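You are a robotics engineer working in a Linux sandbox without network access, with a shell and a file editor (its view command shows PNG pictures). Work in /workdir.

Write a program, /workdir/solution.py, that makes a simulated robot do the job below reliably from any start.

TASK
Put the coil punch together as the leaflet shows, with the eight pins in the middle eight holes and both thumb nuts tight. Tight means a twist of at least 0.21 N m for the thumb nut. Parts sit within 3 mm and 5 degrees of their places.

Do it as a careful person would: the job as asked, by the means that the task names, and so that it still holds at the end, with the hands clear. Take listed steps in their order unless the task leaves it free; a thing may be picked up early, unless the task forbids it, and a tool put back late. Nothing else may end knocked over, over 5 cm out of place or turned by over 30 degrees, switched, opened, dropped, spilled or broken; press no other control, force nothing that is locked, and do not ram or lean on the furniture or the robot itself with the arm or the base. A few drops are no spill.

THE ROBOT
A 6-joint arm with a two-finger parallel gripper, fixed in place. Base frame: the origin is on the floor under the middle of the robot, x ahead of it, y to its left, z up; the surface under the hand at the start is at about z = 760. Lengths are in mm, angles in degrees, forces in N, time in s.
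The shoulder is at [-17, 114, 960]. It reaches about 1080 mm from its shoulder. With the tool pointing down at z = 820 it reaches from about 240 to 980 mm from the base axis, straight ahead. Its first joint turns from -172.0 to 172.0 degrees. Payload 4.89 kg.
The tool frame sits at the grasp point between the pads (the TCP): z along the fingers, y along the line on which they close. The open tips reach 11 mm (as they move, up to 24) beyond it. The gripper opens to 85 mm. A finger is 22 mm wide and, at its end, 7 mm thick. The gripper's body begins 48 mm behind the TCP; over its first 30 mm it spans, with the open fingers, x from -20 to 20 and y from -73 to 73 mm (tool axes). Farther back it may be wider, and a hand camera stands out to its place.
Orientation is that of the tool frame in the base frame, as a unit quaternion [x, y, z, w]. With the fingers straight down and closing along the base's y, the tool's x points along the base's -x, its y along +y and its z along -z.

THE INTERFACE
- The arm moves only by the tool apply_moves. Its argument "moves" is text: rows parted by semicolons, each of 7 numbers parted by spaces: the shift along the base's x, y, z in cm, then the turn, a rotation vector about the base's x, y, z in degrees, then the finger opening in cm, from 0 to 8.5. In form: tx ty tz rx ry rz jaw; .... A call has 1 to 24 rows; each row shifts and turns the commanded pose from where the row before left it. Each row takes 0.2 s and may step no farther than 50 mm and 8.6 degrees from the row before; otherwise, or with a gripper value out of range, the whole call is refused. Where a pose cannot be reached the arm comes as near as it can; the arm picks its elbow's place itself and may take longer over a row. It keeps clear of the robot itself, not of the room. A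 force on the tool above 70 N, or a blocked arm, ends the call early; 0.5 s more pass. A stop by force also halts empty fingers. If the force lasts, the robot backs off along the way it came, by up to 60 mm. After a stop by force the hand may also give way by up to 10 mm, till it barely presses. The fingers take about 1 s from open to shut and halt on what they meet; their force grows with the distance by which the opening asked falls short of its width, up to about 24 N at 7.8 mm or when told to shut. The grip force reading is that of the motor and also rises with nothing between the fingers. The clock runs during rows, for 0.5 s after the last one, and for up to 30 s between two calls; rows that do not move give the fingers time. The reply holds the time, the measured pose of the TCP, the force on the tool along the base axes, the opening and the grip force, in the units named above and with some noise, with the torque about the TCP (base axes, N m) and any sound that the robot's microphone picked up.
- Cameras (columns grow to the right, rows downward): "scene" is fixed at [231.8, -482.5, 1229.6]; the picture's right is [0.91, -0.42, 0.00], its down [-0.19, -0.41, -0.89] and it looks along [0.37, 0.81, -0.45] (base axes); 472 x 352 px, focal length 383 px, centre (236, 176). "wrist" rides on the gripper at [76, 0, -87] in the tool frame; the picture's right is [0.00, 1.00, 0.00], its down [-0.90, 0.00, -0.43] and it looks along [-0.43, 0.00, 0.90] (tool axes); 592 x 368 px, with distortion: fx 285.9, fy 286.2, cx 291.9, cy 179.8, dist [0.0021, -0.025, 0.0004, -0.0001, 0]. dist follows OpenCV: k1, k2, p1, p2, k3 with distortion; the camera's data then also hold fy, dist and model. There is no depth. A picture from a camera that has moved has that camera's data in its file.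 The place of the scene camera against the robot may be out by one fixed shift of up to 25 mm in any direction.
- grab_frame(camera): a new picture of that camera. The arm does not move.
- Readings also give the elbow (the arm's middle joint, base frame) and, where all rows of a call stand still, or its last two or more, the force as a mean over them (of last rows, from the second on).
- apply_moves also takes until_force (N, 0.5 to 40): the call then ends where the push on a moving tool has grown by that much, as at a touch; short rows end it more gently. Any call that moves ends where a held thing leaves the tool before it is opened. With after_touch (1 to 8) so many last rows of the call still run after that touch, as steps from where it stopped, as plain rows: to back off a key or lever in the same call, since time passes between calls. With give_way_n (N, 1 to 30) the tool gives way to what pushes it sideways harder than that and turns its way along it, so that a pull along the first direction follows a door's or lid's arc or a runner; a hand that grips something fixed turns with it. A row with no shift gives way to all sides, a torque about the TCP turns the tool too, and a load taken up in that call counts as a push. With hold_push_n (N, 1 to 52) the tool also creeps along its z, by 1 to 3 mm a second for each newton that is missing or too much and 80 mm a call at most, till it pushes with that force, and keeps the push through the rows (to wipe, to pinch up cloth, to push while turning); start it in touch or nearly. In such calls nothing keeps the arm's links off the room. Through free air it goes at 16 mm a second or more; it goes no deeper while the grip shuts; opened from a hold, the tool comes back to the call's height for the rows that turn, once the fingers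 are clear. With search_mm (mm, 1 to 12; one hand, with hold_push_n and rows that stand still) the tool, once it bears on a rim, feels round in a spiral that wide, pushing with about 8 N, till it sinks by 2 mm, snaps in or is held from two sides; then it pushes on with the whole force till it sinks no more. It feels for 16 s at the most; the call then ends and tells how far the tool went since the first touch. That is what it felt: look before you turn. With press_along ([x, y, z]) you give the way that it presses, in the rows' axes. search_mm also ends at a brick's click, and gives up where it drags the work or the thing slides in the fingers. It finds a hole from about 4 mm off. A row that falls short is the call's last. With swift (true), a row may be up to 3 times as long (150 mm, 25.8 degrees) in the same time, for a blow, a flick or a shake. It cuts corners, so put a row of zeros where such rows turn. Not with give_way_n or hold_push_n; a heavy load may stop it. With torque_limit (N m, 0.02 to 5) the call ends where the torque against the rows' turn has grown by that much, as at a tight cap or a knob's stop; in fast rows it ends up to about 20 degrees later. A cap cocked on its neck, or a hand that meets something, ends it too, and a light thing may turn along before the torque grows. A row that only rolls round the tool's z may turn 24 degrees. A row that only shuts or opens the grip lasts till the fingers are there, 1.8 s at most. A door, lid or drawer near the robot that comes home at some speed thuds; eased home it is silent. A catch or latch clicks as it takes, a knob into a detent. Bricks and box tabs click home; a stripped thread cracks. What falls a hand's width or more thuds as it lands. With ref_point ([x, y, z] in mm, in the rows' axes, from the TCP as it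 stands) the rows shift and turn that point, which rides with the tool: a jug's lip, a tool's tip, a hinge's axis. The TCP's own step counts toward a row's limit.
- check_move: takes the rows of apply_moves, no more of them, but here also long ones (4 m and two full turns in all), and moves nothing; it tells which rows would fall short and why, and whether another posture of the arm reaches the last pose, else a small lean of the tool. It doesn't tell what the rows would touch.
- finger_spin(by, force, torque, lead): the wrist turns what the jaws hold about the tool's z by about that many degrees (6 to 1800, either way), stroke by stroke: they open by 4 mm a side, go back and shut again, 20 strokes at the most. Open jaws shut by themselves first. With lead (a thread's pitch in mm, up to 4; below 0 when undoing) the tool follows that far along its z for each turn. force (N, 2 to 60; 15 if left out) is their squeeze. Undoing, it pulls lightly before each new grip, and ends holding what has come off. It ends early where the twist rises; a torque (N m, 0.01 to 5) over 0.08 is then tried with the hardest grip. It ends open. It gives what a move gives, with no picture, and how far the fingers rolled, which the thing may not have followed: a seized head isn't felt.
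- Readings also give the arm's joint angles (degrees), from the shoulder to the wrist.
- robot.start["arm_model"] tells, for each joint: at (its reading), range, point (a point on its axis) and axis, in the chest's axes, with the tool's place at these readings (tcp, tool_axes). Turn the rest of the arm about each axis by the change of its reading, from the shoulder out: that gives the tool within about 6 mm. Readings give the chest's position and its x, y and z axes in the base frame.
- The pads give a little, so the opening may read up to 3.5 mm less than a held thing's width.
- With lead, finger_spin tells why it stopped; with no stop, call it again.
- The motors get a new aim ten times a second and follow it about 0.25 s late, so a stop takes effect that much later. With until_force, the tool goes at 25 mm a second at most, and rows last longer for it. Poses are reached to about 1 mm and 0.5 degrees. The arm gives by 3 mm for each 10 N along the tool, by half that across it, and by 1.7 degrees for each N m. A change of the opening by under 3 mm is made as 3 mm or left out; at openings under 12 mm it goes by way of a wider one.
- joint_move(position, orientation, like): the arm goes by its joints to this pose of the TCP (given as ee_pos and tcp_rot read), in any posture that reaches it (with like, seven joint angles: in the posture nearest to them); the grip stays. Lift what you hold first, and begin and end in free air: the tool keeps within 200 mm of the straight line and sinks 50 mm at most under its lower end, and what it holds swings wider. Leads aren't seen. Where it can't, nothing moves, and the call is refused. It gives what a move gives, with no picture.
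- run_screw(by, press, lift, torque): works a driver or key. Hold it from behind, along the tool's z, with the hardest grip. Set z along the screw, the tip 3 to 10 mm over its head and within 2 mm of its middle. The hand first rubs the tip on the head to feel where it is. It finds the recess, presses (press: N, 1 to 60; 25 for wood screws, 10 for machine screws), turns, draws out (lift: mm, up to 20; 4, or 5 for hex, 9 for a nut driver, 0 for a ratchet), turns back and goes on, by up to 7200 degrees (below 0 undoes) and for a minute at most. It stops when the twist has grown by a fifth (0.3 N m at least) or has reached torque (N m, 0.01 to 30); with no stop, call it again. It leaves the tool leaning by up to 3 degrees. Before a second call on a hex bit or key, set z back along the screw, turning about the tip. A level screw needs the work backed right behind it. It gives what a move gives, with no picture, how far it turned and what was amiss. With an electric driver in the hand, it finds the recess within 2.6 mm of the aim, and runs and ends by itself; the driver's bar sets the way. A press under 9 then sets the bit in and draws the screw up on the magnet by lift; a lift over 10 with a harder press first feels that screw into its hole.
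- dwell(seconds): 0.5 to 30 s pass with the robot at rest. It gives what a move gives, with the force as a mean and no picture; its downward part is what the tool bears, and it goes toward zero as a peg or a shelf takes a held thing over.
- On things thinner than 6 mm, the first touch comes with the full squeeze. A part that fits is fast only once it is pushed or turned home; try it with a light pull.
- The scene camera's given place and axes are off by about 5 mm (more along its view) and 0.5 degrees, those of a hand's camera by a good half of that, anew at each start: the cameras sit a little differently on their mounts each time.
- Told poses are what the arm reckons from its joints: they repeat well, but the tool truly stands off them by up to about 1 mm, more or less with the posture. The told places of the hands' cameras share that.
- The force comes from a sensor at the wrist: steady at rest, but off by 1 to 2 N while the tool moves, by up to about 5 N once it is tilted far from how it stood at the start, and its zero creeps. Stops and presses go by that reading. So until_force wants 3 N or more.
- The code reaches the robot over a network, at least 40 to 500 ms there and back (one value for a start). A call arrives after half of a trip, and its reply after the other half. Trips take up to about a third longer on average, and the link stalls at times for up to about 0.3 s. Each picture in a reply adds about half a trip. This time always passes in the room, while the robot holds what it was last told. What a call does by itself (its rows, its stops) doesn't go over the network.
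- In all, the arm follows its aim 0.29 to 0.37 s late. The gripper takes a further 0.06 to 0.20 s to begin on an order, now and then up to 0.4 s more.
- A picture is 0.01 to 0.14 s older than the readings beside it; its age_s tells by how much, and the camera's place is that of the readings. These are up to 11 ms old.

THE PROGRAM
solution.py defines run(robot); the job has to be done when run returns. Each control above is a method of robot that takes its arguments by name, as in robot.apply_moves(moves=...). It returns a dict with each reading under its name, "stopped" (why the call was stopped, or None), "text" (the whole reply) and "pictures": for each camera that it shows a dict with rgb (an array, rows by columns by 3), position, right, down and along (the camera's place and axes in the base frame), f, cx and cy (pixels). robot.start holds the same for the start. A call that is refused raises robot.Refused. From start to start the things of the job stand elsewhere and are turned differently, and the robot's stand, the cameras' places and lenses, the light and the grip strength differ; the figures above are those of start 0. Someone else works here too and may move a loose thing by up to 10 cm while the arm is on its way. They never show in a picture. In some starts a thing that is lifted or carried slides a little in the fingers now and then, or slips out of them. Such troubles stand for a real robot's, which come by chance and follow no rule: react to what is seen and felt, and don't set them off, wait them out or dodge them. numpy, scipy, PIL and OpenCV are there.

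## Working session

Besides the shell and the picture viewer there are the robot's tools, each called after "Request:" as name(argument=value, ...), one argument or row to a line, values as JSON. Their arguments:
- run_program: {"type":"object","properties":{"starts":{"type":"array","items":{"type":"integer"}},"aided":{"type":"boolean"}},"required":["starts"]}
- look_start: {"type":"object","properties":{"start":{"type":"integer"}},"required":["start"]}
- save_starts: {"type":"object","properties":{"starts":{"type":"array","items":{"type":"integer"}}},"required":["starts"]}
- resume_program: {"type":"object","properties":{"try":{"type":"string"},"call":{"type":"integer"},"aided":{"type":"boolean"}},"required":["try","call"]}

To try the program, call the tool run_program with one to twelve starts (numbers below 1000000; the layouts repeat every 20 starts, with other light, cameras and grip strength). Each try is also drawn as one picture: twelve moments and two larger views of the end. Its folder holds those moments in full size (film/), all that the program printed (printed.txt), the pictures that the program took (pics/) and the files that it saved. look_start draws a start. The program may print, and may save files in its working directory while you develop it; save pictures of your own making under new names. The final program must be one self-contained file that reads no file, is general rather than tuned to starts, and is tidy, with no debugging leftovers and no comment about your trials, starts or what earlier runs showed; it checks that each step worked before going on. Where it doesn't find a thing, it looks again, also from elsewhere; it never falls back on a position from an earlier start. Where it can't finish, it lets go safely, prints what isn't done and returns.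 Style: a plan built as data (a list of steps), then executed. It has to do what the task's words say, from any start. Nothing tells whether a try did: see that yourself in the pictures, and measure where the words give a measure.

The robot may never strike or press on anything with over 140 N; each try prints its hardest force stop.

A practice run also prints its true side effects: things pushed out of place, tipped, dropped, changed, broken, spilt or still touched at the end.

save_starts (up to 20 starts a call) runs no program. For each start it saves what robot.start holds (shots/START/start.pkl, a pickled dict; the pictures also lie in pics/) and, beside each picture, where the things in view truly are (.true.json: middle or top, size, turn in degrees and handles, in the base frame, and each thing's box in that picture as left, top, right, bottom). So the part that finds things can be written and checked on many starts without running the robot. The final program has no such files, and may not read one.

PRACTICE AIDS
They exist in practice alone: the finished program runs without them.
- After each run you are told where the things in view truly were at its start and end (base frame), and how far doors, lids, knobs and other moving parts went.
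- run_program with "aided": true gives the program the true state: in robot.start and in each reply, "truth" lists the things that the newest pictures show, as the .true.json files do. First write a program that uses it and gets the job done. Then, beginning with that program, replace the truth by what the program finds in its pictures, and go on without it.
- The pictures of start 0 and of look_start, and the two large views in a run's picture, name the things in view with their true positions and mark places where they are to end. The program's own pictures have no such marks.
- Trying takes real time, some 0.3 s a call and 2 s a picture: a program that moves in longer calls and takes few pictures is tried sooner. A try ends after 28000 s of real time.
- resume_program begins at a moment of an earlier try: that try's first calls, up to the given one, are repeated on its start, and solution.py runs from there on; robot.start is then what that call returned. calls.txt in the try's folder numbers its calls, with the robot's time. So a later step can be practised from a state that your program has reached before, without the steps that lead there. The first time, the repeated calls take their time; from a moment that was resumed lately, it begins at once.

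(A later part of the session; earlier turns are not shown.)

Request:
run_program(
  starts=[92,93,94,95,96,97,98,99,100,101,102,103],
)

```text
start 92: the program ran to its end; ended at 1650 s after 661 calls; force stops 0; side effects: none; picture: runs/052_start92/film.png
truly, at the start (base frame, mm): punch base middle [761.0, 114.0, 823.0], turned -95.0 degrees; chip tray middle [860.0, -147.0, 775.0], turned -6.0 degrees; paper stop middle [623.0, 78.0, 770.0], turned 27.0 degrees; stripper plate middle [648.0, 440.0, 777.0], turned -87.0 degrees; pin carrier middle [713.0, 443.0, 780.0], turned -87.0 degrees; pressure bar middle [498.0, 402.0, 770.0], turned 63.0 degrees; punch pin middle [668.0, -58.0, 790.0], turned -91.0 degrees; punch pin middle [667.0, -88.0, 790.0], turned -91.0 degrees; punch pin middle [666.0, -118.0, 790.0], turned -91.0 degrees; punch pin middle [666.0, -148.0, 790.0], turned -91.0 degrees; punch pin middle [704.0, -59.0, 790.0], turned -91.0 degrees; punch pin middle [703.0, -89.0, 790.0], turned -91.0 degrees; punch pin middle [702.0, -119.0, 790.0], turned -91.0 degrees; punch pin middle [702.0, -149.0, 790.0], turned -91.0 degrees; die spring middle [622.0, -216.0, 772.0], turned -14.0 degrees; die spring middle [583.0, 195.0, 772.0], turned 76.0 degrees
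truly, at the end (base frame, mm): punch base middle [761.0, 114.0, 823.0], turned -95.0 degrees; chip tray middle [735.0, 115.0, 783.0], turned -95.0 degrees; paper stop middle [734.0, 179.0, 810.0], turned 85.0 degrees; stripper plate middle [786.0, 112.0, 806.0], turned -95.0 degrees; pin carrier middle [786.0, 111.0, 840.0], turned -95.0 degrees; pressure bar middle [786.0, 111.0, 856.0], turned 85.0 degrees; die spring middle [778.0, 14.0, 821.0], turned 52.0 degrees; thumb nut middle [795.0, 209.0, 874.0], turned -78.0 degrees; thumb nut middle [778.0, 14.0, 874.0], turned -76.0 degrees; pin block middle [685.0, -103.0, 774.0], turned -91.0 degrees; leaflet middle [989.0, 214.0, 893.0], turned -86.0 degrees; purple notebook middle [781.0, -314.0, 771.0], turned -100.0 degrees; purple notebook middle [779.0, -326.0, 778.0], turned 80.0 degrees; purple notebook middle [779.0, -326.0, 764.0], turned 80.0 degrees
The coil punch is put together.

start 93: the program ran to its end; ended at 2041 s after 910 calls; force stops 0; side effects: none; picture: runs/052_start93/film.png
truly, at the start (base frame, mm): punch base middle [756.0, 210.0, 823.0], turned -89.0 degrees; chip tray middle [969.0, -19.0, 775.0], turned 73.0 degrees; paper stop middle [577.0, 186.0, 770.0], turned -7.0 degrees; stripper plate middle [613.0, 490.0, 777.0], turned -56.0 degrees; pin carrier middle [667.0, 526.0, 780.0], turned -56.0 degrees; pressure bar middle [721.0, 563.0, 784.0], turned -56.0 degrees; punch pin middle [741.0, 13.0, 790.0], turned -106.0 degrees; punch pin middle [733.0, -16.0, 790.0], turned -106.0 degrees; punch pin middle [724.0, -45.0, 790.0], turned -106.0 degrees; punch pin middle [716.0, -74.0, 790.0], turned -106.0 degrees; punch pin middle [775.0, 3.0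, 790.0], turned -106.0 degrees; punch pin middle [767.0, -26.0, 790.0], turned -106.0 degrees; punch pin middle [759.0, -55.0, 790.0], turned -106.0 degrees; punch pin middle [750.0, -84.0, 790.0], turned -106.0 degrees; die spring middle [877.0, 232.0, 772.0], turned -75.0 degrees; die spring middle [659.0, 170.0, 772.0], turned 124.0 degrees
truly, at the end (base frame, mm): punch base middle [756.0, 210.0, 823.0], turned -89.0 degrees; chip tray middle [730.0, 209.0, 783.0], turned -89.0 degrees; paper stop middle [722.0, 272.0, 810.0], turned -89.0 degrees; stripper plate middle [781.0, 211.0, 806.0], turned -89.0 degrees; pin carrier middle [781.0, 210.0, 840.0], turned -89.0 degrees; pressure bar middle [781.0, 210.0, 856.0], turned -89.0 degrees; die spring middle [783.0, 112.0, 821.0], turned 113.0 degrees; thumb nut middle [779.0, 308.0, 874.0], turned -87.0 degrees; thumb nut middle [783.0, 112.0, 874.0], turned -110.0 degrees; pin block middle [746.0, -35.0, 774.0], turned -106.0 degrees; leaflet middle [1030.0, 331.0, 893.0], turned -88.0 degrees; purple notebook middle [831.0, -214.0, 771.0], turned -100.0 degrees; purple notebook middle [829.0, -226.0, 778.0], turned 80.0 degrees; purple notebook middle [829.0, -226.0, 764.0], turned 80.0 degrees
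chip tray into the slot: the chip tray is not to be found
chip tray into the slot: something is in the way where the chip tray was to be put down
chip tray into the slot: the chip tray is not to be found
chip tray into the slot: the chip tray is not to be found
The coil punch is put together.

start 94: the program ran to its end; ended at 1667 s after 672 calls; force stops 0; side effects: none; picture: runs/052_start94/film.png
truly, at the start (base frame, mm): punch base middle [833.0, 137.0, 823.0], turned -78.0 degrees; chip tray middle [917.0, -126.0, 775.0], turned -100.0 degrees; paper stop middle [672.0, 57.0, 770.0], turned -113.0 degrees; stripper plate middle [716.0, 445.0, 777.0], turned -92.0 degrees; pin carrier middle [781.0, 443.0, 780.0], turned -92.0 degrees; pressure bar middle [846.0, 440.0, 784.0], turned -92.0 degrees; punch pin middle [757.0, -78.0, 790.0], turned -91.0 degrees; punch pin middle [756.0, -108.0, 790.0], turned -91.0 degrees; punch pin middle [756.0, -138.0, 790.0], turned -91.0 degrees; punch pin middle [755.0, -168.0, 790.0], turned -91.0 degrees; punch pin middle [793.0, -78.0, 790.0], turned -91.0 degrees; punch pin middle [792.0, -108.0, 790.0], turned -91.0 degrees; punch pin middle [792.0, -138.0, 790.0], turned -91.0 degrees; punch pin middle [791.0, -168.0, 790.0], turned -91.0 degrees; die spring middle [669.0, 194.0, 772.0], turned -58.0 degrees; die spring middle [1055.0, -63.0, 772.0], turned 11.0 degrees
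truly, at the end (base frame, mm): punch base middle [833.0, 137.0, 823.0], turned -78.0 degrees; chip tray middle [808.0, 131.0, 783.0], turned -77.0 degrees; paper stop middle [788.0, 191.0, 810.0], turned -78.0 degrees; stripper plate middle [857.0, 143.0, 806.0], turned -78.0 degrees; pin carrier middle [858.0, 143.0, 840.0], turned -78.0 degrees; pressure bar middle [858.0, 142.0, 856.0], turned 102.0 degrees; die spring middle [879.0, 46.0, 821.0], turned -9.0 degrees; thumb nut middle [837.0, 238.0, 874.0], turned -84.0 degrees; thumb nut middle [879.0, 47.0, 874.0], turned -141.0 degrees; pin block middle [774.0, -123.0, 774.0], turned -91.0 degrees; leaflet middle [1069.0, 216.0, 893.0], turned -98.0 degrees; purple notebook middle [881.0, -314.0, 771.0], turned -100.0 degrees; purple notebook middle [879.0, -326.0, 778.0], turned 80.0 degrees; purple notebook middle [879.0, -326.0, 764.0], turned 80.0 degrees
The coil punch is put together.

start 95: the program ran to its end; ended at 1402 s after 645 calls; force stops 0; side effects: none; picture: runs/052_start95/film.png
truly, at the start (base frame, mm): punch base middle [738.0, 215.0, 823.0], turned -91.0 degrees; chip tray middle [905.0, 34.0, 775.0], turned -177.0 degrees; paper stop middle [612.0, -22.0, 770.0], turned -5.0 degrees; stripper plate middle [663.0, 511.0, 777.0], turned -90.0 degrees; pin carrier middle [728.0, 511.0, 780.0], turned -90.0 degrees; pressure bar middle [510.0, 529.0, 770.0], turned 108.0 degrees; punch pin middle [687.0, 10.0, 790.0], turned -78.0 degrees; punch pin middle [693.0, -19.0, 790.0], turned -78.0 degrees; punch pin middle [699.0, -49.0, 790.0], turned -78.0 degrees; punch pin middle [705.0, -78.0, 790.0], turned -78.0 degrees; punch pin middle [722.0,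 17.0, 790.0], turned -78.0 degrees; punch pin middle [728.0, -12.0, 790.0], turned -78.0 degrees; punch pin middle [734.0, -41.0, 790.0], turned -78.0 degrees; punch pin middle [741.0, -71.0, 790.0], turned -78.0 degrees; die spring middle [467.0, -25.0, 772.0], turned -23.0 degrees; die spring middle [613.0, 333.0, 772.0], turned 9.0 degrees
truly, at the end (base frame, mm): punch base middle [738.0, 215.0, 823.0], turned -91.0 degrees; chip tray middle [712.0, 216.0, 783.0], turned -91.0 degrees; paper stop middle [707.0, 278.0, 810.0], turned 89.0 degrees; stripper plate middle [764.0, 215.0, 806.0], turned -91.0 degrees; pin carrier middle [763.0, 214.0, 840.0], turned -91.0 degrees; pressure bar middle [763.0, 215.0, 856.0], turned 89.0 degrees; die spring middle [763.0, 116.0, 821.0], turned -14.0 degrees; die spring middle [765.0, 312.0, 821.0], turned 17.0 degrees; thumb nut middle [765.0, 312.0, 874.0], turned -98.0 degrees; thumb nut middle [762.0, 116.0, 874.0], turned 127.0 degrees; pin block middle [714.0, -30.0, 774.0], turned -78.0 degrees; leaflet middle [980.0, 355.0, 893.0], turned -96.0 degrees; purple notebook middle [781.0, -214.0, 771.0], turned -100.0 degrees; purple notebook middle [779.0, -226.0, 778.0], turned 80.0 degrees; purple notebook middle [779.0, -226.0, 764.0], turned 80.0 degrees; bar rest middle [728.0, 511.0, 767.0], turned -90.0 degrees
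The coil punch is put together.

start 96: the program ran to its end; ended at 1473 s after 602 calls; force stops 0; side effects: none; picture: runs/052_start96/film.png
truly, at the start (base frame, mm): punch base middle [621.0, 204.0, 823.0], turned 6.0 degrees; chip tray middle [944.0, -73.0, 775.0], turned 31.0 degrees; paper stop middle [591.0, -190.0, 770.0], turned 44.0 degrees; stripper plate middle [626.0, 420.0, 777.0], turned -90.0 degrees; pin carrier middle [691.0, 420.0, 780.0], turned -90.0 degrees; pressure bar middle [756.0, 420.0, 784.0], turned -90.0 degrees; punch pin middle [717.0, -68.0, 790.0], turned -116.0 degrees; punch pin middle [704.0, -95.0, 790.0], turned -116.0 degrees; punch pin middle [691.0, -122.0, 790.0], turned -116.0 degrees; punch pin middle [678.0, -150.0, 790.0], turned -116.0 degrees; punch pin middle [749.0, -84.0, 790.0], turned -116.0 degrees; punch pin middle [736.0, -111.0, 790.0], turned -116.0 degrees; punch pin middle [723.0, -138.0, 790.0], turned -116.0 degrees; punch pin middle [710.0, -165.0, 790.0], turned -116.0 degrees; die spring middle [617.0, -45.0, 772.0], turned 41.0 degrees; die spring middle [399.0, -84.0, 772.0], turned -156.0 degrees
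truly, at the end (base frame, mm): punch base middle [621.0, 204.0, 823.0], turned 6.0 degrees; chip tray middle [623.0, 177.0, 783.0], turned 6.0 degrees; paper stop middle [562.0, 165.0, 810.0], turned 6.0 degrees; stripper plate middle [617.0, 228.0, 806.0], turned 7.0 degrees; pin carrier middle [618.0, 228.0, 840.0], turned 6.0 degrees; pressure bar middle [617.0, 228.0, 856.0], turned -174.0 degrees; die spring middle [521.0, 218.0, 821.0], turned 75.0 degrees; thumb nut middle [520.0, 218.0, 874.0], turned -64.0 degrees; thumb nut middle [715.0, 239.0, 874.0], turned 162.0 degrees; leaflet middle [926.0, 312.0, 893.0], turned -93.0 degrees; bar rest middle [691.0, 420.0, 767.0], turned -90.0 degrees; pin block middle [714.0, -117.0, 774.0], turned -116.0 degrees
The coil punch is put together.

start 97: the program ran to its end; ended at 1323 s after 627 calls; force stops 0; side effects: none; picture: runs/052_start97/film.png
truly, at the start (base frame, mm): punch base middle [628.0, 295.0, 823.0], turned 124.0 degrees; chip tray middle [976.0, 52.0, 775.0], turned -88.0 degrees; paper stop middle [602.0, -90.0, 770.0], turned 78.0 degrees; stripper plate middle [583.0, 583.0, 777.0], turned -79.0 degrees; pin carrier middle [647.0, 595.0, 780.0], turned -79.0 degrees; pressure bar middle [711.0, 607.0, 784.0], turned -79.0 degrees; punch pin middle [676.0, 120.0, 790.0], turned -101.0 degrees; punch pin middle [671.0, 91.0, 790.0], turned -101.0 degrees; punch pin middle [665.0, 61.0, 790.0], turned -101.0 degrees; punch pin middle [660.0, 32.0, 790.0], turned -101.0 degrees; punch pin middle [712.0, 114.0, 790.0], turned -101.0 degrees; punch pin middle [706.0, 84.0, 790.0], turned -101.0 degrees; punch pin middle [701.0, 55.0, 790.0], turned -101.0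 degrees; punch pin middle [695.0, 25.0, 790.0], turned -101.0 degrees; die spring middle [504.0, 92.0, 772.0], turned 78.0 degrees; die spring middle [485.0, -29.0, 772.0], turned 124.0 degrees
truly, at the end (base frame, mm): punch base middle [628.0, 295.0, 823.0], turned 124.0 degrees; paper stop middle [689.0, 261.0, 810.0], turned 124.0 degrees; stripper plate middle [608.0, 281.0, 806.0], turned 124.0 degrees; pin carrier middle [607.0, 282.0, 840.0], turned 124.0 degrees; pressure bar middle [607.0, 281.0, 856.0], turned 124.0 degrees; punch pin middle [632.0, 245.0, 830.0], turned -96.0 degrees; punch pin middle [618.0, 266.0, 830.0], turned -96.0 degrees; punch pin middle [604.0, 287.0, 830.0], turned -96.0 degrees; punch pin middle [590.0, 308.0, 830.0], turned -157.0 degrees; punch pin middle [626.0, 255.0, 830.0], turned -56.0 degrees; punch pin middle [611.0, 276.0, 830.0], turned -57.0 degrees; punch pin middle [597.0, 297.0, 830.0], turned -57.0 degrees; punch pin middle [582.0, 318.0, 830.0], turned -157.0 degrees; die spring middle [663.0, 200.0, 821.0], turned 82.0 degrees; die spring middle [553.0, 363.0, 821.0], turned 148.0 degrees; thumb nut middle [553.0, 363.0, 874.0], turned -143.0 degrees
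paper stop on the dowels: the fingers did not get hold of the paper stop
The coil punch is put together.

start 98: the program ran to its end; ended at 1351 s after 626 calls; force stops 1, the hardest at 70 N; side effects: none; picture: runs/052_start98/film.png
truly, at the start (base frame, mm): punch base middle [550.0, 101.0, 823.0], turned -20.0 degrees; chip tray middle [910.0, -126.0, 775.0], turned 148.0 degrees; paper stop middle [757.0, -123.0, 770.0], turned -124.0 degrees; stripper plate middle [564.0, 449.0, 777.0], turned -108.0 degrees; pin carrier middle [626.0, 429.0, 780.0], turned -108.0 degrees; pressure bar middle [688.0, 409.0, 784.0], turned -108.0 degrees; punch pin middle [648.0, -47.0, 790.0], turned -113.0 degrees; punch pin middle [637.0, -75.0, 790.0], turned -113.0 degrees; punch pin middle [625.0, -102.0, 790.0], turned -113.0 degrees; punch pin middle [614.0, -130.0, 790.0], turned -113.0 degrees; punch pin middle [682.0, -61.0, 790.0], turned -113.0 degrees; punch pin middle [670.0, -89.0, 790.0], turned -113.0 degrees; punch pin middle [658.0, -116.0, 790.0], turned -113.0 degrees; punch pin middle [647.0, -144.0, 790.0], turned -113.0 degrees; die spring middle [563.0, -61.0, 772.0], turned -124.0 degrees; die spring middle [440.0, -154.0, 772.0], turned 151.0 degrees
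truly, at the end (base frame, mm): punch base middle [550.0, 101.0, 823.0], turned -20.0 degrees; chip tray middle [542.0, 76.0, 783.0], turned -21.0 degrees; paper stop middle [480.0, 93.0, 810.0], turned -20.0 degrees; stripper plate middle [559.0, 125.0, 806.0], turned -20.0 degrees; pin carrier middle [559.0, 124.0, 840.0], turned -20.0 degrees; pressure bar middle [559.0, 125.0, 856.0], turned 160.0 degrees; punch pin middle [517.0, 140.0, 830.0], turned 120.0 degrees; punch pin middle [530.0, 135.0, 830.0], turned 116.0 degrees; punch pin middle [554.0, 127.0, 830.0], turned 120.0 degrees; punch pin middle [589.0, 113.0, 830.0], turned -100.0 degrees; punch pin middle [541.0, 131.0, 830.0], turned 160.0 degrees; punch pin middle [565.0, 123.0, 830.0], turned 160.0 degrees; punch pin middle [577.0, 118.0, 830.0], turned 160.0 degrees; die spring middle [650.0, 90.0, 821.0], turned -133.0 degrees; die spring middle [466.0, 159.0, 821.0], turned -149.0 degrees; thumb nut middle [467.0, 159.0, 874.0], turned -81.0 degrees
The coil punch is put together.

start 99: the program ran to its end; ended at 1568 s after 755 calls; force stops 0; side effects: none; picture: runs/052_start99/film.png
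truly, at the start (base frame, mm): punch base middle [580.0, 357.0, 823.0], turned 177.0 degrees; chip tray middle [865.0, 62.0, 775.0], turned -110.0 degrees; paper stop middle [480.0, 224.0, 770.0], turned -7.0 degrees; stripper plate middle [590.0, 595.0, 777.0], turned -96.0 degrees; pin carrier middle [654.0, 588.0, 780.0], turned -96.0 degrees; pressure bar middle [719.0, 582.0, 784.0], turned -96.0 degrees; punch pin middle [683.0, 192.0, 790.0], turned -90.0 degrees; punch pin middle [683.0, 162.0, 790.0], turned -90.0 degrees; punch pin middle [683.0, 132.0, 790.0], turned -90.0 degrees; punch pin middle [683.0, 102.0, 790.0], turned -90.0 degrees; punch pin middle [719.0, 192.0, 790.0], turned -90.0 degrees; punch pin middle [719.0, 162.0, 790.0], turned -90.0 degrees; punch pin middle [719.0, 132.0, 790.0], turned -90.0 degrees; punch pin middle [719.0, 102.0, 790.0], turned -90.0 degrees; die spring middle [772.0, 264.0, 772.0], turned 55.0 degrees; die spring middle [623.0, 222.0, 772.0], turned 39.0 degrees
truly, at the end (base frame, mm): punch base middle [492.0, 273.0, 823.0], turned -155.0 degrees; chip tray middle [481.0, 297.0, 783.0], turned -155.0 degrees; paper stop middle [534.0, 329.0, 810.0], turned -154.0 degrees; stripper plate middle [503.0, 251.0, 806.0], turned -155.0 degrees; pin carrier middle [502.0, 250.0, 840.0], turned -155.0 degrees; pressure bar middle [503.0, 251.0, 856.0], turned -155.0 degrees; punch pin middle [508.0, 253.0, 830.0], turned 24.0 degrees; punch pin middle [474.0, 236.0, 830.0], turned 24.0 degrees; die spring middle [592.0, 292.0, 821.0], turned 39.0 degrees; die spring middle [413.0, 209.0, 821.0], turned 40.0 degrees; thumb nut middle [591.0, 292.0, 874.0], turned -69.0 degrees; thumb nut middle [414.0, 209.0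, 874.0], turned -117.0 degrees; pin block middle [701.0, 147.0, 774.0], turned -90.0 degrees
thumb nut 2 tight: the fingers did not get hold of the thumb nut
thumb nut 2 tight: the thumb nut has slipped out of the fingers
The coil punch is put together.

start 100: the program ran to its end; ended at 1635 s after 693 calls; force stops 0; side effects: none; picture: runs/052_start100/film.png
truly, at the start (base frame, mm): punch base middle [603.0, 352.0, 823.0], turned 41.0 degrees; chip tray middle [783.0, 71.0, 775.0], turned -87.0 degrees; paper stop middle [465.0, 135.0, 770.0], turned -8.0 degrees; stripper plate middle [566.0, 625.0, 777.0], turned -58.0 degrees; pin carrier middle [622.0, 659.0, 780.0], turned -58.0 degrees; pressure bar middle [677.0, 693.0, 784.0], turned -58.0 degrees; punch pin middle [620.0, 133.0, 790.0], turned -93.0 degrees; punch pin middle [619.0, 103.0, 790.0], turned -93.0 degrees; punch pin middle [617.0, 73.0, 790.0], turned -93.0 degrees; punch pin middle [615.0, 43.0, 790.0], turned -93.0 degrees; punch pin middle [656.0, 131.0, 790.0], turned -93.0 degrees; punch pin middle [655.0, 101.0, 790.0], turned -93.0 degrees; punch pin middle [653.0, 71.0, 790.0], turned -93.0 degrees; punch pin middle [651.0, 41.0, 790.0], turned -93.0 degrees; die spring middle [551.0, 112.0, 772.0], turned 6.0 degrees; die spring middle [439.0, 15.0, 772.0], turned -79.0 degrees
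truly, at the end (base frame, mm): punch base middle [603.0, 352.0, 823.0], turned 41.0 degrees; chip tray middle [619.0, 332.0, 783.0], turned 41.0 degrees; paper stop middle [576.0, 288.0, 810.0], turned -139.0 degrees; stripper plate middle [586.0, 370.0, 806.0], turned 41.0 degrees; pin carrier middle [586.0, 371.0, 840.0], turned 41.0 degrees; pressure bar middle [586.0, 371.0, 856.0], turned 41.0 degrees; die spring middle [512.0, 307.0, 821.0], turned -32.0 degrees; thumb nut middle [512.0, 307.0, 874.0], turned -91.0 degrees; thumb nut middle [660.0, 435.0, 874.0], turned 39.0 degrees; leaflet middle [923.0, 404.0, 893.0], turned -93.0 degrees; bar rest middle [622.0, 659.0, 767.0], turned -58.0 degrees; pin block middle [636.0, 87.0, 774.0], turned -93.0 degrees
stripper plate on the posts: the stripper plate sticks on its way down
The coil punch is put together.

start 101: the program ran to its end; ended at 1553 s after 702 calls; force stops 0; side effects: none; picture: runs/052_start101/film.png
truly, at the start (base frame, mm): punch base middle [700.0, 161.0, 823.0], turned -90.0 degrees; chip tray middle [1010.0, -80.0, 775.0], turned 37.0 degrees; paper stop middle [484.0, -203.0, 770.0], turned -69.0 degrees; stripper plate middle [598.0, 491.0, 777.0], turned -80.0 degrees; pin carrier middle [662.0, 503.0, 780.0], turned -80.0 degrees; pressure bar middle [814.0, 421.0, 770.0], turned 85.0 degrees; punch pin middle [715.0, -25.0, 790.0], turned -85.0 degrees; punch pin middle [718.0, -55.0, 790.0], turned -85.0 degrees; punch pin middle [721.0, -85.0, 790.0], turned -85.0 degrees; punch pin middle [724.0, -115.0, 790.0], turned -85.0 degrees; punch pin middle [751.0, -22.0, 790.0], turned -85.0 degrees; punch pin middle [754.0, -52.0, 790.0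], turned -85.0 degrees; punch pin middle [757.0, -82.0, 790.0], turned -85.0 degrees; punch pin middle [759.0, -111.0, 790.0], turned -85.0 degrees; die spring middle [595.0, 200.0, 772.0], turned -130.0 degrees; die spring middle [538.0, 204.0, 772.0], turned -106.0 degrees
truly, at the end (base frame, mm): punch base middle [700.0, 161.0, 823.0], turned -90.0 degrees; chip tray middle [673.0, 163.0, 783.0], turned -91.0 degrees; paper stop middle [668.0, 224.0, 810.0], turned -91.0 degrees; stripper plate middle [725.0, 161.0, 806.0], turned -90.0 degrees; pin carrier middle [725.0, 161.0, 840.0], turned -91.0 degrees; pressure bar middle [725.0, 161.0, 856.0], turned 89.0 degrees; thumb nut middle [725.0, 259.0, 874.0], turned -40.0 degrees; thumb nut middle [724.0, 63.0, 874.0], turned -109.0 degrees; pin block middle [737.0, -68.0, 774.0], turned -85.0 degrees; leaflet middle [956.0, 337.0, 893.0], turned -88.0 degrees; purple notebook middle [781.0, -264.0, 771.0], turned -100.0 degrees; purple notebook middle [779.0, -276.0, 778.0], turned 80.0 degrees; purple notebook middle [779.0, -276.0, 764.0], turned 80.0 degrees
stripper plate on the posts: the stripper plate has slipped out of the fingers
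The coil punch is put together.

start 102: the program did not end by itself; ended at 264 s after 145 calls; force stops 0; side effects: none; picture: runs/052_start102/film.png
truly, at the start (base frame, mm): punch base middle [728.0, 342.0, 823.0], turned -94.0 degrees; chip tray middle [846.0, 74.0, 775.0], turned -166.0 degrees; paper stop middle [493.0, -7.0, 770.0], turned -27.0 degrees; stripper plate middle [603.0, 684.0, 777.0], turned -122.0 degrees; pin carrier middle [658.0, 650.0, 780.0], turned -122.0 degrees; pressure bar middle [713.0, 616.0, 784.0], turned -122.0 degrees; punch pin middle [655.0, 146.0, 790.0], turned -89.0 degrees; punch pin middle [656.0, 116.0, 790.0], turned -89.0 degrees; punch pin middle [656.0, 86.0, 790.0], turned -89.0 degrees; punch pin middle [656.0, 56.0, 790.0], turned -89.0 degrees; punch pin middle [691.0, 146.0, 790.0], turned -89.0 degrees; punch pin middle [692.0, 116.0, 790.0], turned -89.0 degrees; punch pin middle [692.0, 86.0, 790.0], turned -89.0 degrees; punch pin middle [692.0, 56.0, 790.0], turned -89.0 degrees; die spring middle [568.0, 464.0, 772.0], turned 25.0 degrees; die spring middle [598.0, 379.0, 772.0], turned 83.0 degrees
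truly, at the end (base frame, mm): punch base middle [728.0, 342.0, 823.0], turned -94.0 degrees; chip tray middle [523.0, 363.0, 775.0], turned -94.0 degrees; paper stop middle [493.0, -7.0, 770.0], turned -27.0 degrees; stripper plate middle [603.0, 684.0, 777.0], turned -122.0 degrees; pin carrier middle [658.0, 650.0, 780.0], turned -122.0 degrees; pressure bar middle [713.0, 616.0, 784.0], turned -122.0 degrees; punch pin middle [655.0, 146.0, 790.0], turned -89.0 degrees; punch pin middle [656.0, 116.0, 790.0], turned -89.0 degrees; punch pin middle [656.0, 86.0, 790.0], turned -89.0 degrees; punch pin middle [656.0, 56.0, 790.0], turned -89.0 degrees; punch pin middle [691.0, 146.0, 790.0], turned -89.0 degrees; punch pin middle [692.0, 116.0, 790.0], turned -89.0 degrees; punch pin middle [692.0, 86.0, 790.0], turned -89.0 degrees; punch pin middle [692.0, 56.0, 790.0], turned -89.0 degrees; die spring middle [568.0, 464.0, 772.0], turned 25.0 degrees; die spring middle [459.0, 460.0, 772.0], turned 101.0 degrees
chip tray into the slot: the fingers did not get hold of the chip tray

start 103: the program ran to its end; ended at 1469 s after 637 calls; force stops 0; side effects: none; picture: runs/052_start103/film.png
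truly, at the start (base frame, mm): punch base middle [583.0, 167.0, 823.0], turned 166.0 degrees; chip tray middle [868.0, -67.0, 775.0], turned -102.0 degrees; paper stop middle [372.0, 74.0, 770.0], turned 176.0 degrees; stripper plate middle [537.0, 463.0, 777.0], turned -124.0 degrees; pin carrier middle [591.0, 426.0, 780.0], turned -124.0 degrees; pressure bar middle [775.0, 328.0, 770.0], turned -91.0 degrees; punch pin middle [632.0, -44.0, 790.0], turned -95.0 degrees; punch pin middle [630.0, -74.0, 790.0], turned -95.0 degrees; punch pin middle [627.0, -104.0, 790.0], turned -95.0 degrees; punch pin middle [625.0, -134.0, 790.0], turned -95.0 degrees; punch pin middle [668.0, -47.0, 790.0], turned -95.0 degrees; punch pin middle [665.0, -77.0, 790.0], turned -95.0 degrees; punch pin middle [663.0, -107.0, 790.0], turned -95.0 degrees; punch pin middle [661.0, -137.0, 790.0], turned -95.0 degrees; die spring middle [670.0, 12.0, 772.0], turned -37.0 degrees; die spring middle [758.0, 164.0, 772.0], turned 26.0 degrees
truly, at the end (base frame, mm): punch base middle [513.0, 105.0, 823.0], turned -162.0 degrees; chip tray middle [506.0, 130.0, 783.0], turned -162.0 degrees; paper stop middle [563.0, 155.0, 810.0], turned -162.0 degrees; stripper plate middle [521.0, 81.0, 806.0], turned -162.0 degrees; pin carrier middle [521.0, 81.0, 840.0], turned -163.0 degrees; pressure bar middle [521.0, 81.0, 856.0], turned 17.0 degrees; punch pin middle [564.0, 94.0, 830.0], turned -23.0 degrees; punch pin middle [539.0, 87.0, 830.0], turned -23.0 degrees; punch pin middle [515.0, 80.0, 830.0], turned -23.0 degrees; punch pin middle [503.0, 75.0, 830.0], turned -62.0 degrees; punch pin middle [552.0, 91.0, 830.0], turned 17.0 degrees; punch pin middle [527.0, 83.0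, 830.0], turned 17.0 degrees; punch pin middle [491.0, 72.0, 830.0], turned 17.0 degrees; punch pin middle [478.0, 68.0, 830.0], turned -42.0 degrees; die spring middle [614.0, 111.0, 821.0], turned 66.0 degrees; die spring middle [428.0, 51.0, 821.0], turned 22.0 degrees
chip tray into the slot: the fingers did not get hold of the chip tray
The coil punch is put together.
```

```bash
cd /workdir; ls runs/052_start102 | grep -v "^v[0-9]\|^s0" ; cat runs/052_start102/printed.txt; tail -5 runs/052_start102/calls.txt; tail -30 runs/052_start102/log.txt | cut -c1-240; ls -la --time-style=full-iso runs/052_start102/*.pkl | tail -4; ls -la --time-style=full-iso runs/052_start10[13]/log.txt runs/052_start102/log.txt
```

```text
calls.txt
film
film.png
h023.pkl
log.txt
pics
printed.txt
solution.py
chip tray into the slot: the fingers did not get hold of the chip tray
141 258.8 s grab_frame
142 260.8 s apply_moves
143 260.9 s grab_frame
144 263.5 s apply_moves
145 263.7 s grab_frame
[91]   move 0 {} OK z 32.4 F [ 0.1 -0.2  0.2] M [0.04 0.02 0.01] w 0.0
[92]   move 0 {} OK z 32.4 F [ 0.1  0.2 -0.2] M [-0.03  0.01  0.02] w 28.8
[93] TROUBLE the fingers did not get hold of the chip tray
[94]   move 9 {'until_force': 30} OK z 172.6 F [-0.6 -0.1 -0.7] M [ 0.01 -0.07 -0.02] w 28.8
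[95]   move 0 {} OK z 172.5 F [ 0.   0.3 -0.7] M [-0.03  0.   -0.02] w 84.7
[96]   move 0 {} OK z 172.5 F [-0.1 -0.3 -0.6] M [ 0.06  0.   -0.02] w 84.7
[99] view 23
[102] view 24
[105] view 25
[105] HUNT chip tray [23, 24, 25] 
[107] view 26
[109] view 27
[111] view 28
[113] view 29
[115] view 30
[117] view 31
[119] view 32
[121] view 33
[123] view 34
[125] view 35
[127] view 36
[129] view 37
[131] view 38
[133] view 39
[135] view 40
[137] view 41
[139] view 42
[141] view 43
[143] view 44
[145] view 45
-rw-r--r-- 1 agent agent 657536 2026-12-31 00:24:42.575558294 +0000 runs/052_start102/v042.pkl
-rw-r--r-- 1 agent agent 657536 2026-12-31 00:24:44.618224196 +0000 runs/052_start102/v043.pkl
-rw-r--r-- 1 agent agent 657536 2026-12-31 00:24:46.313924467 +0000 runs/052_start102/v044.pkl
-rw-r--r-- 1 agent agent 657536 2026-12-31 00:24:48.249834289 +0000 runs/052_start102/v045.pkl
-rw-r--r-- 1 agent agent 36367 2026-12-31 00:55:04.167661293 +0000 runs/052_start101/log.txt
-rw-r--r-- 1 agent agent  4766 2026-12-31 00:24:48.244532473 +0000 runs/052_start102/log.txt
-rw-r--r-- 1 agent agent 35569 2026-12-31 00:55:01.589135714 +0000 runs/052_start103/log.txt
```

```bash
cd /workdir; grep -B8 -A3 "passed its limit" runs/052_start98/log.txt | cut -c1-220; echo; sed -n '/==  1 /,/==  2 /p' runs/052_start93/log.txt | grep -v "settle\|\] view " | cut -c1-250 | head -90
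```

```text
[143]   move 6 {'until_force': 25} OK z 65.6 F [-0.6 -0.4 -4.1] M [ 0.08 -0.09 -0.01] w 34.1
[147] view 28
[147]   fit weigh_up stripper plate [28] d [ 0.19 -0.09  0.14 -0.03  0.12  0.32] at [516.7  82.  909.9] -21.05 sup 0.92/158
[147]   fit measure punch base [28] d [ 0.46  0.5  -0.18 -0.    0.    0.49] at [550.5 100.9 759.6] -20.74 sup 0.99/171
[154]   settle [ 0.12 -0.06 -0.3 ] [-0.15  0.01  0.08]
[155]   move 9 {'until_force': 5} OK z 140.5 F [-0.6 -0.3 -3.2] M [ 0.07 -0.08  0.01] w 34.1
[159]   torque [ 0.09 -0.09  0.01]
[160]   move 5 {'until_force': 5} STOP row 5: F z 128.8 F [-1.1 -0.3 -2.7] M [ 0.07 -0.17  0.01] w 34.1
[161]   move 0 {'hold_push_n': 8, 'search_mm': 2} STOP row 3: the force on the tool passed its limit at 70 N (the readings ar z 63.4 F [-0.8 -0.3 -2.1] M [ 0.15 -0.1   0.28] w 34.1
[162]   move 5 {'until_force': 3} STOP row 3: F z 63.4 F [-0.7 -0.3 -3.1] M [ 0.08 -0.06  0.26] w 34.1
[163]   move 0 {} OK z 63.4 F [-0.7 -0.4 -0.8] M [ 0.09 -0.08  0.  ] w 45.5
[165] view 29

[35] ==  1 chip tray into the slot t=48 cpu=25
[38]   move 0 {} OK z 98.7 F [-0.5 -0.3  0.4] M [ 0.06 -0.08  0.01] w 32.0
[39]   fit measure paper stop [15] d [-0.25 -0.09 -0.63 -0.    0.   -0.1 ] at [578.1 186.2 759.4] 172.97 sup 0.91/99
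[39] take paper stop w 20 tilt 0 tool tilt 0
[44]   move 11 {'until_force': 6} OK z 32.8 F [-0.2 -0.2  0.4] M [ 0.04 -0.03  0.01] w 32.0
[45]   move 4 {'until_force': 4} OK z 28.5 F [-0.8  0.4  0.9] M [-0.06 -0.14  0.01] w 32.0
[46]   move 0 {} OK z 28.5 F [-0.6  0.1  0.8] M [-0.01 -0.09  0.  ] w 20.1
[47]   move 6 {'until_force': 25} OK z 58.4 F [-0.8  0.2 -0.3] M [-0.02 -0.12  0.  ] w 20.1
[48] set_down [460. 120. 760.] tilt 0 tool tilt 0
[51]   fit weigh_up paper stop [16] d [-0.74 -0.31  0.61 -0.09 -0.14  0.02] at [458.5 121.9 828.8] 169.84 sup 0.83/71
[53]   move 13 {'until_force': 6} OK z 34.1 F [-0.4  0.   0.1] M [ 0.02 -0.06  0.01] w 20.1
[54]   move 12 {'until_force': 3} STOP row 9: F z 28.5 F [-0.5 -0.4  1. ] M [ 0.08 -0.08  0.  ] w 20.1
[55]   move 0 {} OK z 28.5 F [-0.7 -0.2  0.6] M [ 0.04 -0.12  0.  ] w 31.6
[57]   fit measure paper stop [17] d [-0.2   0.55 -0.74 -0.    0.   -0.01] at [458.9 121.5 759.3] 169.99 sup 0.98/99
[60]   move 0 {} OK z 101.2 F [-0.8  0.1  0.1] M [-0.02 -0.12  0.02] w 31.6
[61]   fit measure die spring [18] d [ 0.22  0.28  0.31  0.    0.   -0.  ] at [659.7 170.4 760.3] -0.0 sup 0.83/72
[61] take die spring w 18 tilt 0 tool tilt 0
[67]   move 11 {'until_force': 6} OK z 36.1 F [-1.   0.2  0.3] M [-0.01 -0.15  0.02] w 31.6
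[68]   move 4 {'until_force': 4} OK z 31.9 F [-0.9  0.4  0.1] M [-0.06 -0.13  0.02] w 31.6
[69]   move 0 {} OK z 32.0 F [-0.8  0.1  0.4] M [-0.05 -0.11  0.02] w 17.7
[70]   move 6 {'until_force': 25} OK z 61.8 F [-0.1  0.3 -0.7] M [-0.05  0.   -0.01] w 17.7
[71] set_down [540.  60. 760.] tilt 0 tool tilt 0
[74]   fit weigh_up die spring [19] d [ 0.12 -0.3  -0.06 -0.    0.36  0.  ] at [539.1  59.9 830. ] -8.6 sup 0.75/36
[76]   move 13 {'until_force': 6} OK z 36.0 F [-0.8 -0.2 -0.3] M [ 0.04 -0.13  0.01] w 17.7
[77]   move 12 {'until_force': 3} STOP row 7: F z 32.0 F [-0.6 -0.3  0.3] M [ 0.04 -0.11  0.02] w 17.7
[78]   move 0 {} OK z 32.0 F [-0.5 -0.1  0.3] M [ 0.02 -0.09  0.02] w 30.4
[80]   fit measure die spring [20] d [ 0.35 -0.05  0.38 -0.    0.   -0.  ] at [539.3  59.9 760.4] -8.78 sup 0.93/72
[83]   move 0 {} OK z 106.9 F [-0.7 -0.6 -0.9] M [ 0.08 -0.13  0.05] w 30.4
[84]   fit measure chip tray [21] d [ 0.07  0.25 -0.24 -0.   -0.   -0.19] at [957.2 -14.8 759.8] 72.82 sup 0.78/118
[84] take chip tray w 13 tilt 0 tool tilt 30
[87]   move 11 {'until_force': 6} OK z 41.2 F [-0.7 -0.4 -1.3] M [ 0.05 -0.14  0.04] w 30.4
[88]   move 4 {'until_force': 4} OK z 36.8 F [-0.6 -0.8 -0.8] M [ 0.12 -0.12  0.06] w 30.4
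[89]   move 0 {} OK z 36.8 F [-0.6 -0.8 -0.7] M [ 0.1  -0.13  0.06] w 13.9
[90]   move 6 {'until_force': 25} OK z 66.5 F [-0.5 -0.2 -1.9] M [ 0.02 -0.16  0.  ] w 13.9
[91] set_down [ 620. -260.  760.] tilt 0 tool tilt 30
[94]   fit weigh_up chip tray [22] d [ 0.03 -0.01 -0.62  0.32 -0.24 -0.06] at [ 618.5 -259.1  831.5] 49.03 sup 0.68/126
[94]   fit weigh_up chip tray [22] d [-0.07  0.01  0.32  0.28  0.36  0.11] at [ 619.8 -259.9  829.7] 48.9 sup 0.55/121
[94]   fit weigh_up chip tray [22] d [ 0.09  0.06  0.32  0.43 -0.31 -0.01] at [ 618.6 -258.9  831.5] 48.93 sup 0.72/116
[96]   move 13 {'until_force': 6} OK z 41.4 F [-0.3 -0.1 -0.9] M [ 0.   -0.05  0.03] w 13.9
[97]   move 12 {'until_force': 3} STOP row 9: F z 36.6 F [-0.5  0.2 -0.2] M [-0.01 -0.07  0.02] w 13.9
[98]   move 0 {} OK z 36.6 F [-0.9  0.  -0.6] M [ 0.   -0.1   0.04] w 28.7
[100]   fit measure chip tray [23] d [ 0.36 -0.89 -0.67  0.    0.    0.15] at [ 619.4 -259.9  759.3] 49.21 sup 0.76/118
[103]   move 0 {} OK z 99.7 F [-0.8 -0.3  0.3] M [ 0.05 -0.11  0.01] w 20.7
[104]   fit measure chip tray [24] d [-0.65 -0.29  0.43  0.    0.   -1.59] at [ 606.2 -247.6  759.8] 49.22 sup 0.20/169
[105]   move 0 {} OK z 99.8 F [-0.6 -0.1  0.6] M [ 0.02 -0.08  0.01] w 85.2
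[114] HUNT chip tray [25, 26, 27] 
[154] HUNT chip tray [28, 29, 30, 31, 32, 33, 34, 35, 36, 37, 38, 39, 40, 41, 42, 43, 44, 45, 46, 47] 
[154] TROUBLE the chip tray is not to be found
[155]   move 0 {} OK z 359.6 F [-0.3 -0.2  0.1] M [ 0.05 -0.05  0.01] w 85.2
[156]   move 0 {} OK z 359.6 F [-0.3 -0.4  0. ] M [ 0.08 -0.06 -0.01] w 85.2
[165] HUNT chip tray [48, 49, 50] [ 631. -192.  792.] t13 y51 0.37/708
[175] HUNT chip tray [51, 52, 53] [ 634. -193.  773.] t1 y-131 0.68/702
[175] ==  1 chip tray into the slot t=348 cpu=131
[178]   move 0 {} OK z 100.9 F [-0.6  0.3  0.8] M [-0.05 -0.08  0.01] w 20.7
[179]   fit measure chip tray [54] d [ 0.41 -0.12 -0.32 -0.   -0.    0.07] at [ 633.2 -192.5  759.7] -130.96 sup 0.90/177
[179] take chip tray w 3 tilt 0 tool tilt 0
[183]   move 11 {'until_force': 6} OK z 35.0 F [-0.6  0.6  0.4] M [-0.09 -0.09  0.02] w 20.7
[184]   move 4 {'until_force': 4} OK z 30.8 F [-0.6  0.5  0.1] M [-0.08 -0.09  0.01] w 20.7
[185]   move 0 {} OK z 30.7 F [-0.1  0.5  0.2] M [-0.07 -0.02  0.01] w 2.7
[186]   move 6 {'until_force': 25} OK z 61.1 F [-0.4  0.  -0.5] M [-0.02 -0.05 -0.02] w 2.7
[187] set_down [624. 208. 760.] tilt 0 tool tilt 0
[190]   fit weigh_up chip tray [55] d [ 0.08 -0.51  0.63 -0.03  1.12  0.03] at [626.5 208.5 831.2] -89.1 sup 0.77/79
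[192]   move 13 {'until_force': 6} STOP row 8: F z 68.4 F [ 0.1 -0.4  1. ] M [ 0.09 -0.12 -0.03] w 2.7
[193]   move 6 {'until_force': 25} OK z 97.3 F [-0.4 -0.1 -0.8] M [ 0.   -0.08  0.  ] w 2.7
[194] TROUBLE something is in the way where the chip tray was to be put down
[195]   move 6 {'until_force': 30} OK z 181.3 F [-0.6  0.2 -1. ] M [-0.06 -0.1   0.01] w 2.7
[195] set_down [520. 300. 760.] tilt 0 tool tilt 1
[198]   fit weigh_up chip tray [56] d [-0.12  0.05 -0.02 -0.01  0.04 -0.08] at [520.1 300.4 829.2] -40.91 sup 0.65/78
[198]   fit weigh_up chip tray [56] d [ 0.37  0.02 -0.32 -0.01 -0.48 -0.03] at [520.  300.3 830.3] -40.97 sup 0.68/74
[198]   fit weigh_up chip tray [56] d [ 0.53  0.   -0.42  0.05 -0.96 -0.02] at [520.  300.3 830.4] -40.98 sup 0.66/74
[200]   move 13 {'until_force': 6} OK z 35.1 F [-0.7 -0.2 -0.4] M [ 0.03 -0.14  0.01] w 2.7
[201]   move 12 {'until_force': 3} STOP row 6: F z 32.1 F [-0.8  0.   0.2] M [ 0.   -0.13  0.01] w 2.7
[202]   move 0 {} OK z 32.2 F [-0.5 -0.5  0.1] M [ 0.09 -0.09  0.01] w 20.7
[204]   fit measure chip tray [57] d [ 0.37 -0.51 -0.03 -0.   -0.    0.06] at [520.4 299.5 760. ] -41.03 sup 0.71/208
[205]   move 0 {} OK z 102.3 F [-0.5 -0.2 -0.6] M [ 0.04 -0.07  0.  ] w 84.8
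[214] HUNT chip tray [58, 59, 60] 
[254] HUNT chip tray [61, 62, 63, 64, 65, 66, 67, 68, 69, 70, 71, 72, 73, 74, 75, 76, 77, 78, 79, 80] 
[254] TROUBLE the chip tray is not to be found
[255]   move 0 {} OK z 360.0 F [-0.5 -0.4  0.3] M [ 0.07 -0.08  0.  ] w 84.8
[256]   move 0 {} OK z 360.0 F [-0.5 -0.2  0.1] M [ 0.04 -0.07  0.  ] w 84.8
[265] HUNT chip tray [81, 82, 83] 
[305] HUNT chip tray [84, 85, 86, 87, 88, 89, 90, 91, 92, 93, 94, 95, 96, 97, 98, 99, 100, 101, 102, 103] 
[305] TROUBLE the chip tray is not to be found
[306]   move 0 {} OK z 359.8 F [-0.1  0.  -0.4] M [ 0.03 -0.03  0.  ] w 84.8
[307]   move 0 {} OK z 359.8 F [-0.4 -0.2 -0.3] M [ 0.05 -0.05  0.01] w 84.8
[316] HUNT chip tray [104, 105, 106] 
[356] HUNT chip tray [107, 108, 109, 110, 111, 112, 113, 114, 115, 116, 117, 118, 119, 120, 121, 122, 123, 124, 125, 126] [526. 295. 773.] t1 y-41 0.45/791
[365] HUNT chip tray [127, 128, 129] [520. 300. 773.] t1 y139 0.71/707
[365] ==  1 chip tray into the slot t=778 cpu=341
[368]   move 0 {} OK z 104.8 F [-0.6 -0.1  0.6] M [ 0.   -0.11  0.01] w 28.7
```

```bash
cd /workdir; cat t_h.py show.py devlib.py; free -m; nproc; ulimit -a | grep -i "mem\|cpu"; cat /sys/fs/cgroup/memory.max 2>/dev/null; dmesg 2>/dev/null | tail -5
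```

```text
from show import *
import re
def case(r,n):
    ns,k,known,mid,half,h=pickle.load(open(f'{rundir(r)}/h{n:03d}.pkl','rb'))
    views=[load(r,i) for i in ns]; known=[Thing(KINDS[a],T) for a,T in known]+[leaflet_thing(views[0].leaf)]
    tr={}
    for i in ns:
        for t in pickle.load(open(f'{rundir(r)}/v{i:03d}.pkl','rb'))['truth'] or []:
            if t['name']==k and all(np.linalg.norm(o.middle[:3,3]-t['centre'])>8 for o in known if o.kind.name==k): tr[tuple(t['centre'])]=(t['tilt'],t['yaw'])
    return views,KINDS[k],known,mid,half,h,tr
def fmt(f,kind): return '%s t%.0f y%.0f %.2f/%d'%(((f.pose@kind.middle)[:3,3]).round(),tilt_of(f.pose),yaw_of(f.pose),f.support,f.count)
if __name__=='__main__':
  for r in sys.argv[1:]:
    r,_,only=r.partition(':')
    for d in sorted(glob.glob(f'/workdir/runs/{r}*')):
      rr=d.split('/')[-1]
      for fn in sorted(glob.glob(d+'/h*.pkl')):
        n=int(fn[-7:-4])
        if only and n not in eval(only+','): continue
        *a,tr=case(rr,n); t=time.time(); fs=hunt(*a)
        print(rr[:12],n,a[1].name,len(a[0]),'v %.1fs'%(time.time()-t),'TRUE',tr,'\n    ',' | '.join(fmt(f,a[1]) for f in fs[:3]))
from devlib import *
KINDS={k.name:k for k in (BASE,TRAY,STOP,STRIPPER,CARRIER,BAR,SPRING,NUT,PIN,BLOCK)}
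def rundir(r): return glob.glob(f'/workdir/runs/{r}*')[0]
def load(r,n):
    d=pickle.load(open(f'{rundir(r)}/v{n:03d}.pkl','rb')); v=mkview(*d['v'])
    if d['load']: v.load=Thing(KINDS[d['load'][0]],d['load'][1])
    v.things=[Thing(KINDS[k],T) for k,T in d['things']]; v.leaf=d['leaf']
    return v
if __name__=='__main__':
    r=sys.argv[1]; sc=float(sys.argv[2]); nc=int(sys.argv[3]); crop=eval(sys.argv[4]) or (0,592,0,368); ims=[]
    for a in sys.argv[5:]:
        v=load(r,int(a.rstrip('o')))
        if a.endswith('o'):
            im=overlay(v,[],sc); 
            for t in v.things:
                w=copy(v); own=v.load and np.allclose(t.pose,v.load.pose)
                if own: w.load=None
                o=Outline(w,t.kind,t.pose,[x for x in v.things if x is not t and not(own)])
                for u in (o.uv+.5)*sc-.5: cv2.circle(im,tuple(np.round(u).astype(int).tolist()),1,(255,0,255),-1)
        else: im=overlay(v,[],sc)
        im=im[int(crop[2]*sc):int(crop[3]*sc),int(crop[0]*sc):int(crop[1]*sc)].copy(); cv2.putText(im,a,(4,16),0,.5,(255,0,0),2); ims.append(im)
    tile(ims,nc)
import pickle,json,time,glob,sys
from PIL import Image
from core import *
np.set_printoptions(precision=1,suppress=True,linewidth=200)
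PIC0=pickle.load(open('/workdir/shots/0/start.pkl','rb'))['pictures']['wrist']
def mkview(rgb,told,tool,opening,fix=np.eye(4)):
    p=dict(PIC0);p.update(rgb=rgb); return View(p,tool,inv(tool)@told@fix,opening)
def truth(s):
    T={}
    for c in ['scene','wrist']:
        for t in json.load(open(f'/workdir/shots/{s%20}/pics/000_{c}.true.json'))['things']: T[(t['name'],tuple(t['centre']))]=t
    return list(T.values())
def overlay(view,things,sc=2,others=()):
    im=cv2.resize(view.rgb.astype(np.uint8),None,fx=sc,fy=sc,interpolation=cv2.INTER_CUBIC)
    for t in things:
        o=Outline(view,t.kind,t.pose,others)
        if len(o.uv)<4: continue
        m,f=o.match(1.5)
        for u,ok in zip((o.uv+.5)*sc-.5,f&(abs(m)<.7)): cv2.circle(im,tuple(np.round(u).astype(int).tolist()),1,(0,255,0) if ok else (255,0,255),-1)
    return im
def tile(ims,nc,fn='/workdir/v/s.png'):
    ims=list(ims)
    while len(ims)%nc: ims.append(ims[0]*0)
    Image.fromarray(np.vstack([np.hstack(ims[i:i+nc]) for i in range(0,len(ims),nc)])).save(fn)
               total        used        free      shared  buff/cache   available
Mem:            3984         329        3698          13         161        3654
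Swap:              0           0           0
2
max locked memory           (kbytes, -l) 8192
max memory size             (kbytes, -m) unlimited
cpu time                   (seconds, -t) unlimited
virtual memory              (kbytes, -v) unlimited
```

```bash
cd /workdir; sed -n '/^\[6[0-9]\]/,/^\[93\]/p' runs/052_start102/log.txt | grep -v settle | cut -c1-200 | tail -22; python show.py 052_start102 0.7 3 None 22 23 24 25
```

```text
[65]   move 4 {'until_force': 4} OK z 33.3 F [ 0.2 -0.3  0.4] M [0.04 0.03 0.  ] w 29.7
[66]   move 0 {} OK z 33.3 F [0.2 0.6 1. ] M [-0.13  0.05 -0.02] w 14.1
[67]   move 6 {'until_force': 25} OK z 62.8 F [ 0.  -0.2 -0.6] M [ 0.06  0.   -0.01] w 14.1
[68] set_down [595. 351. 760.] tilt 0 tool tilt 0
[71] view 19
[71]   fit weigh_up chip tray [19] d [-0.77 -0.42  0.03 -0.63  0.57 -0.13] at [596.3 351.6 829.9] -93.65 sup 0.74/35
[73]   move 13 {'until_force': 6} OK z 38.1 F [-0.3 -0.1 -0.3] M [ 0.02 -0.02 -0.01] w 14.1
[74]   move 12 {'until_force': 3} STOP row 8: F z 33.6 F [0.2 0.  0.7] M [0.07 0.02 0.  ] w 14.1
[75]   move 0 {} OK z 33.6 F [-0.4  0.1  0.5] M [-0.01 -0.06  0.01] w 28.8
[77] view 20
[77]   fit measure chip tray [20] d [ 0.26  0.31 -0.03  0.   -0.    0.06] at [595.5 352.  760. ] -93.98 sup 0.71/131
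[81] view 21
[81]   fit measure punch base [21] d [-0.02 -0.02 -0.46  0.    0.    0.06] at [727.9 341.3 759.5] -93.98 sup 0.95/352
[84]   move 0 {} OK z 102.6 F [-0.2 -0.1  0.1] M [ 0.02 -0.04  0.  ] w 28.8
[85] view 22
[85]   fit measure chip tray [22] d [-0.2  -0.39 -0.87 -0.    0.   -0.06] at [595.3 351.6 759.1] -94.04 sup 0.74/141
[85] take chip tray w 13 tilt 0 tool tilt 0
[89]   move 11 {'until_force': 6} OK z 36.4 F [-0.2 -0.4  0. ] M [ 0.05 -0.03 -0.01] w 28.8
[90]   move 4 {'until_force': 4} OK z 32.3 F [ 0.1 -0.2 -0.2] M [0.03 0.01 0.01] w 28.8
[91]   move 0 {} OK z 32.4 F [ 0.1 -0.2  0.2] M [0.04 0.02 0.01] w 0.0
[92]   move 0 {} OK z 32.4 F [ 0.1  0.2 -0.2] M [-0.03  0.01  0.02] w 28.8
[93] TROUBLE the fingers did not get hold of the chip tray
```

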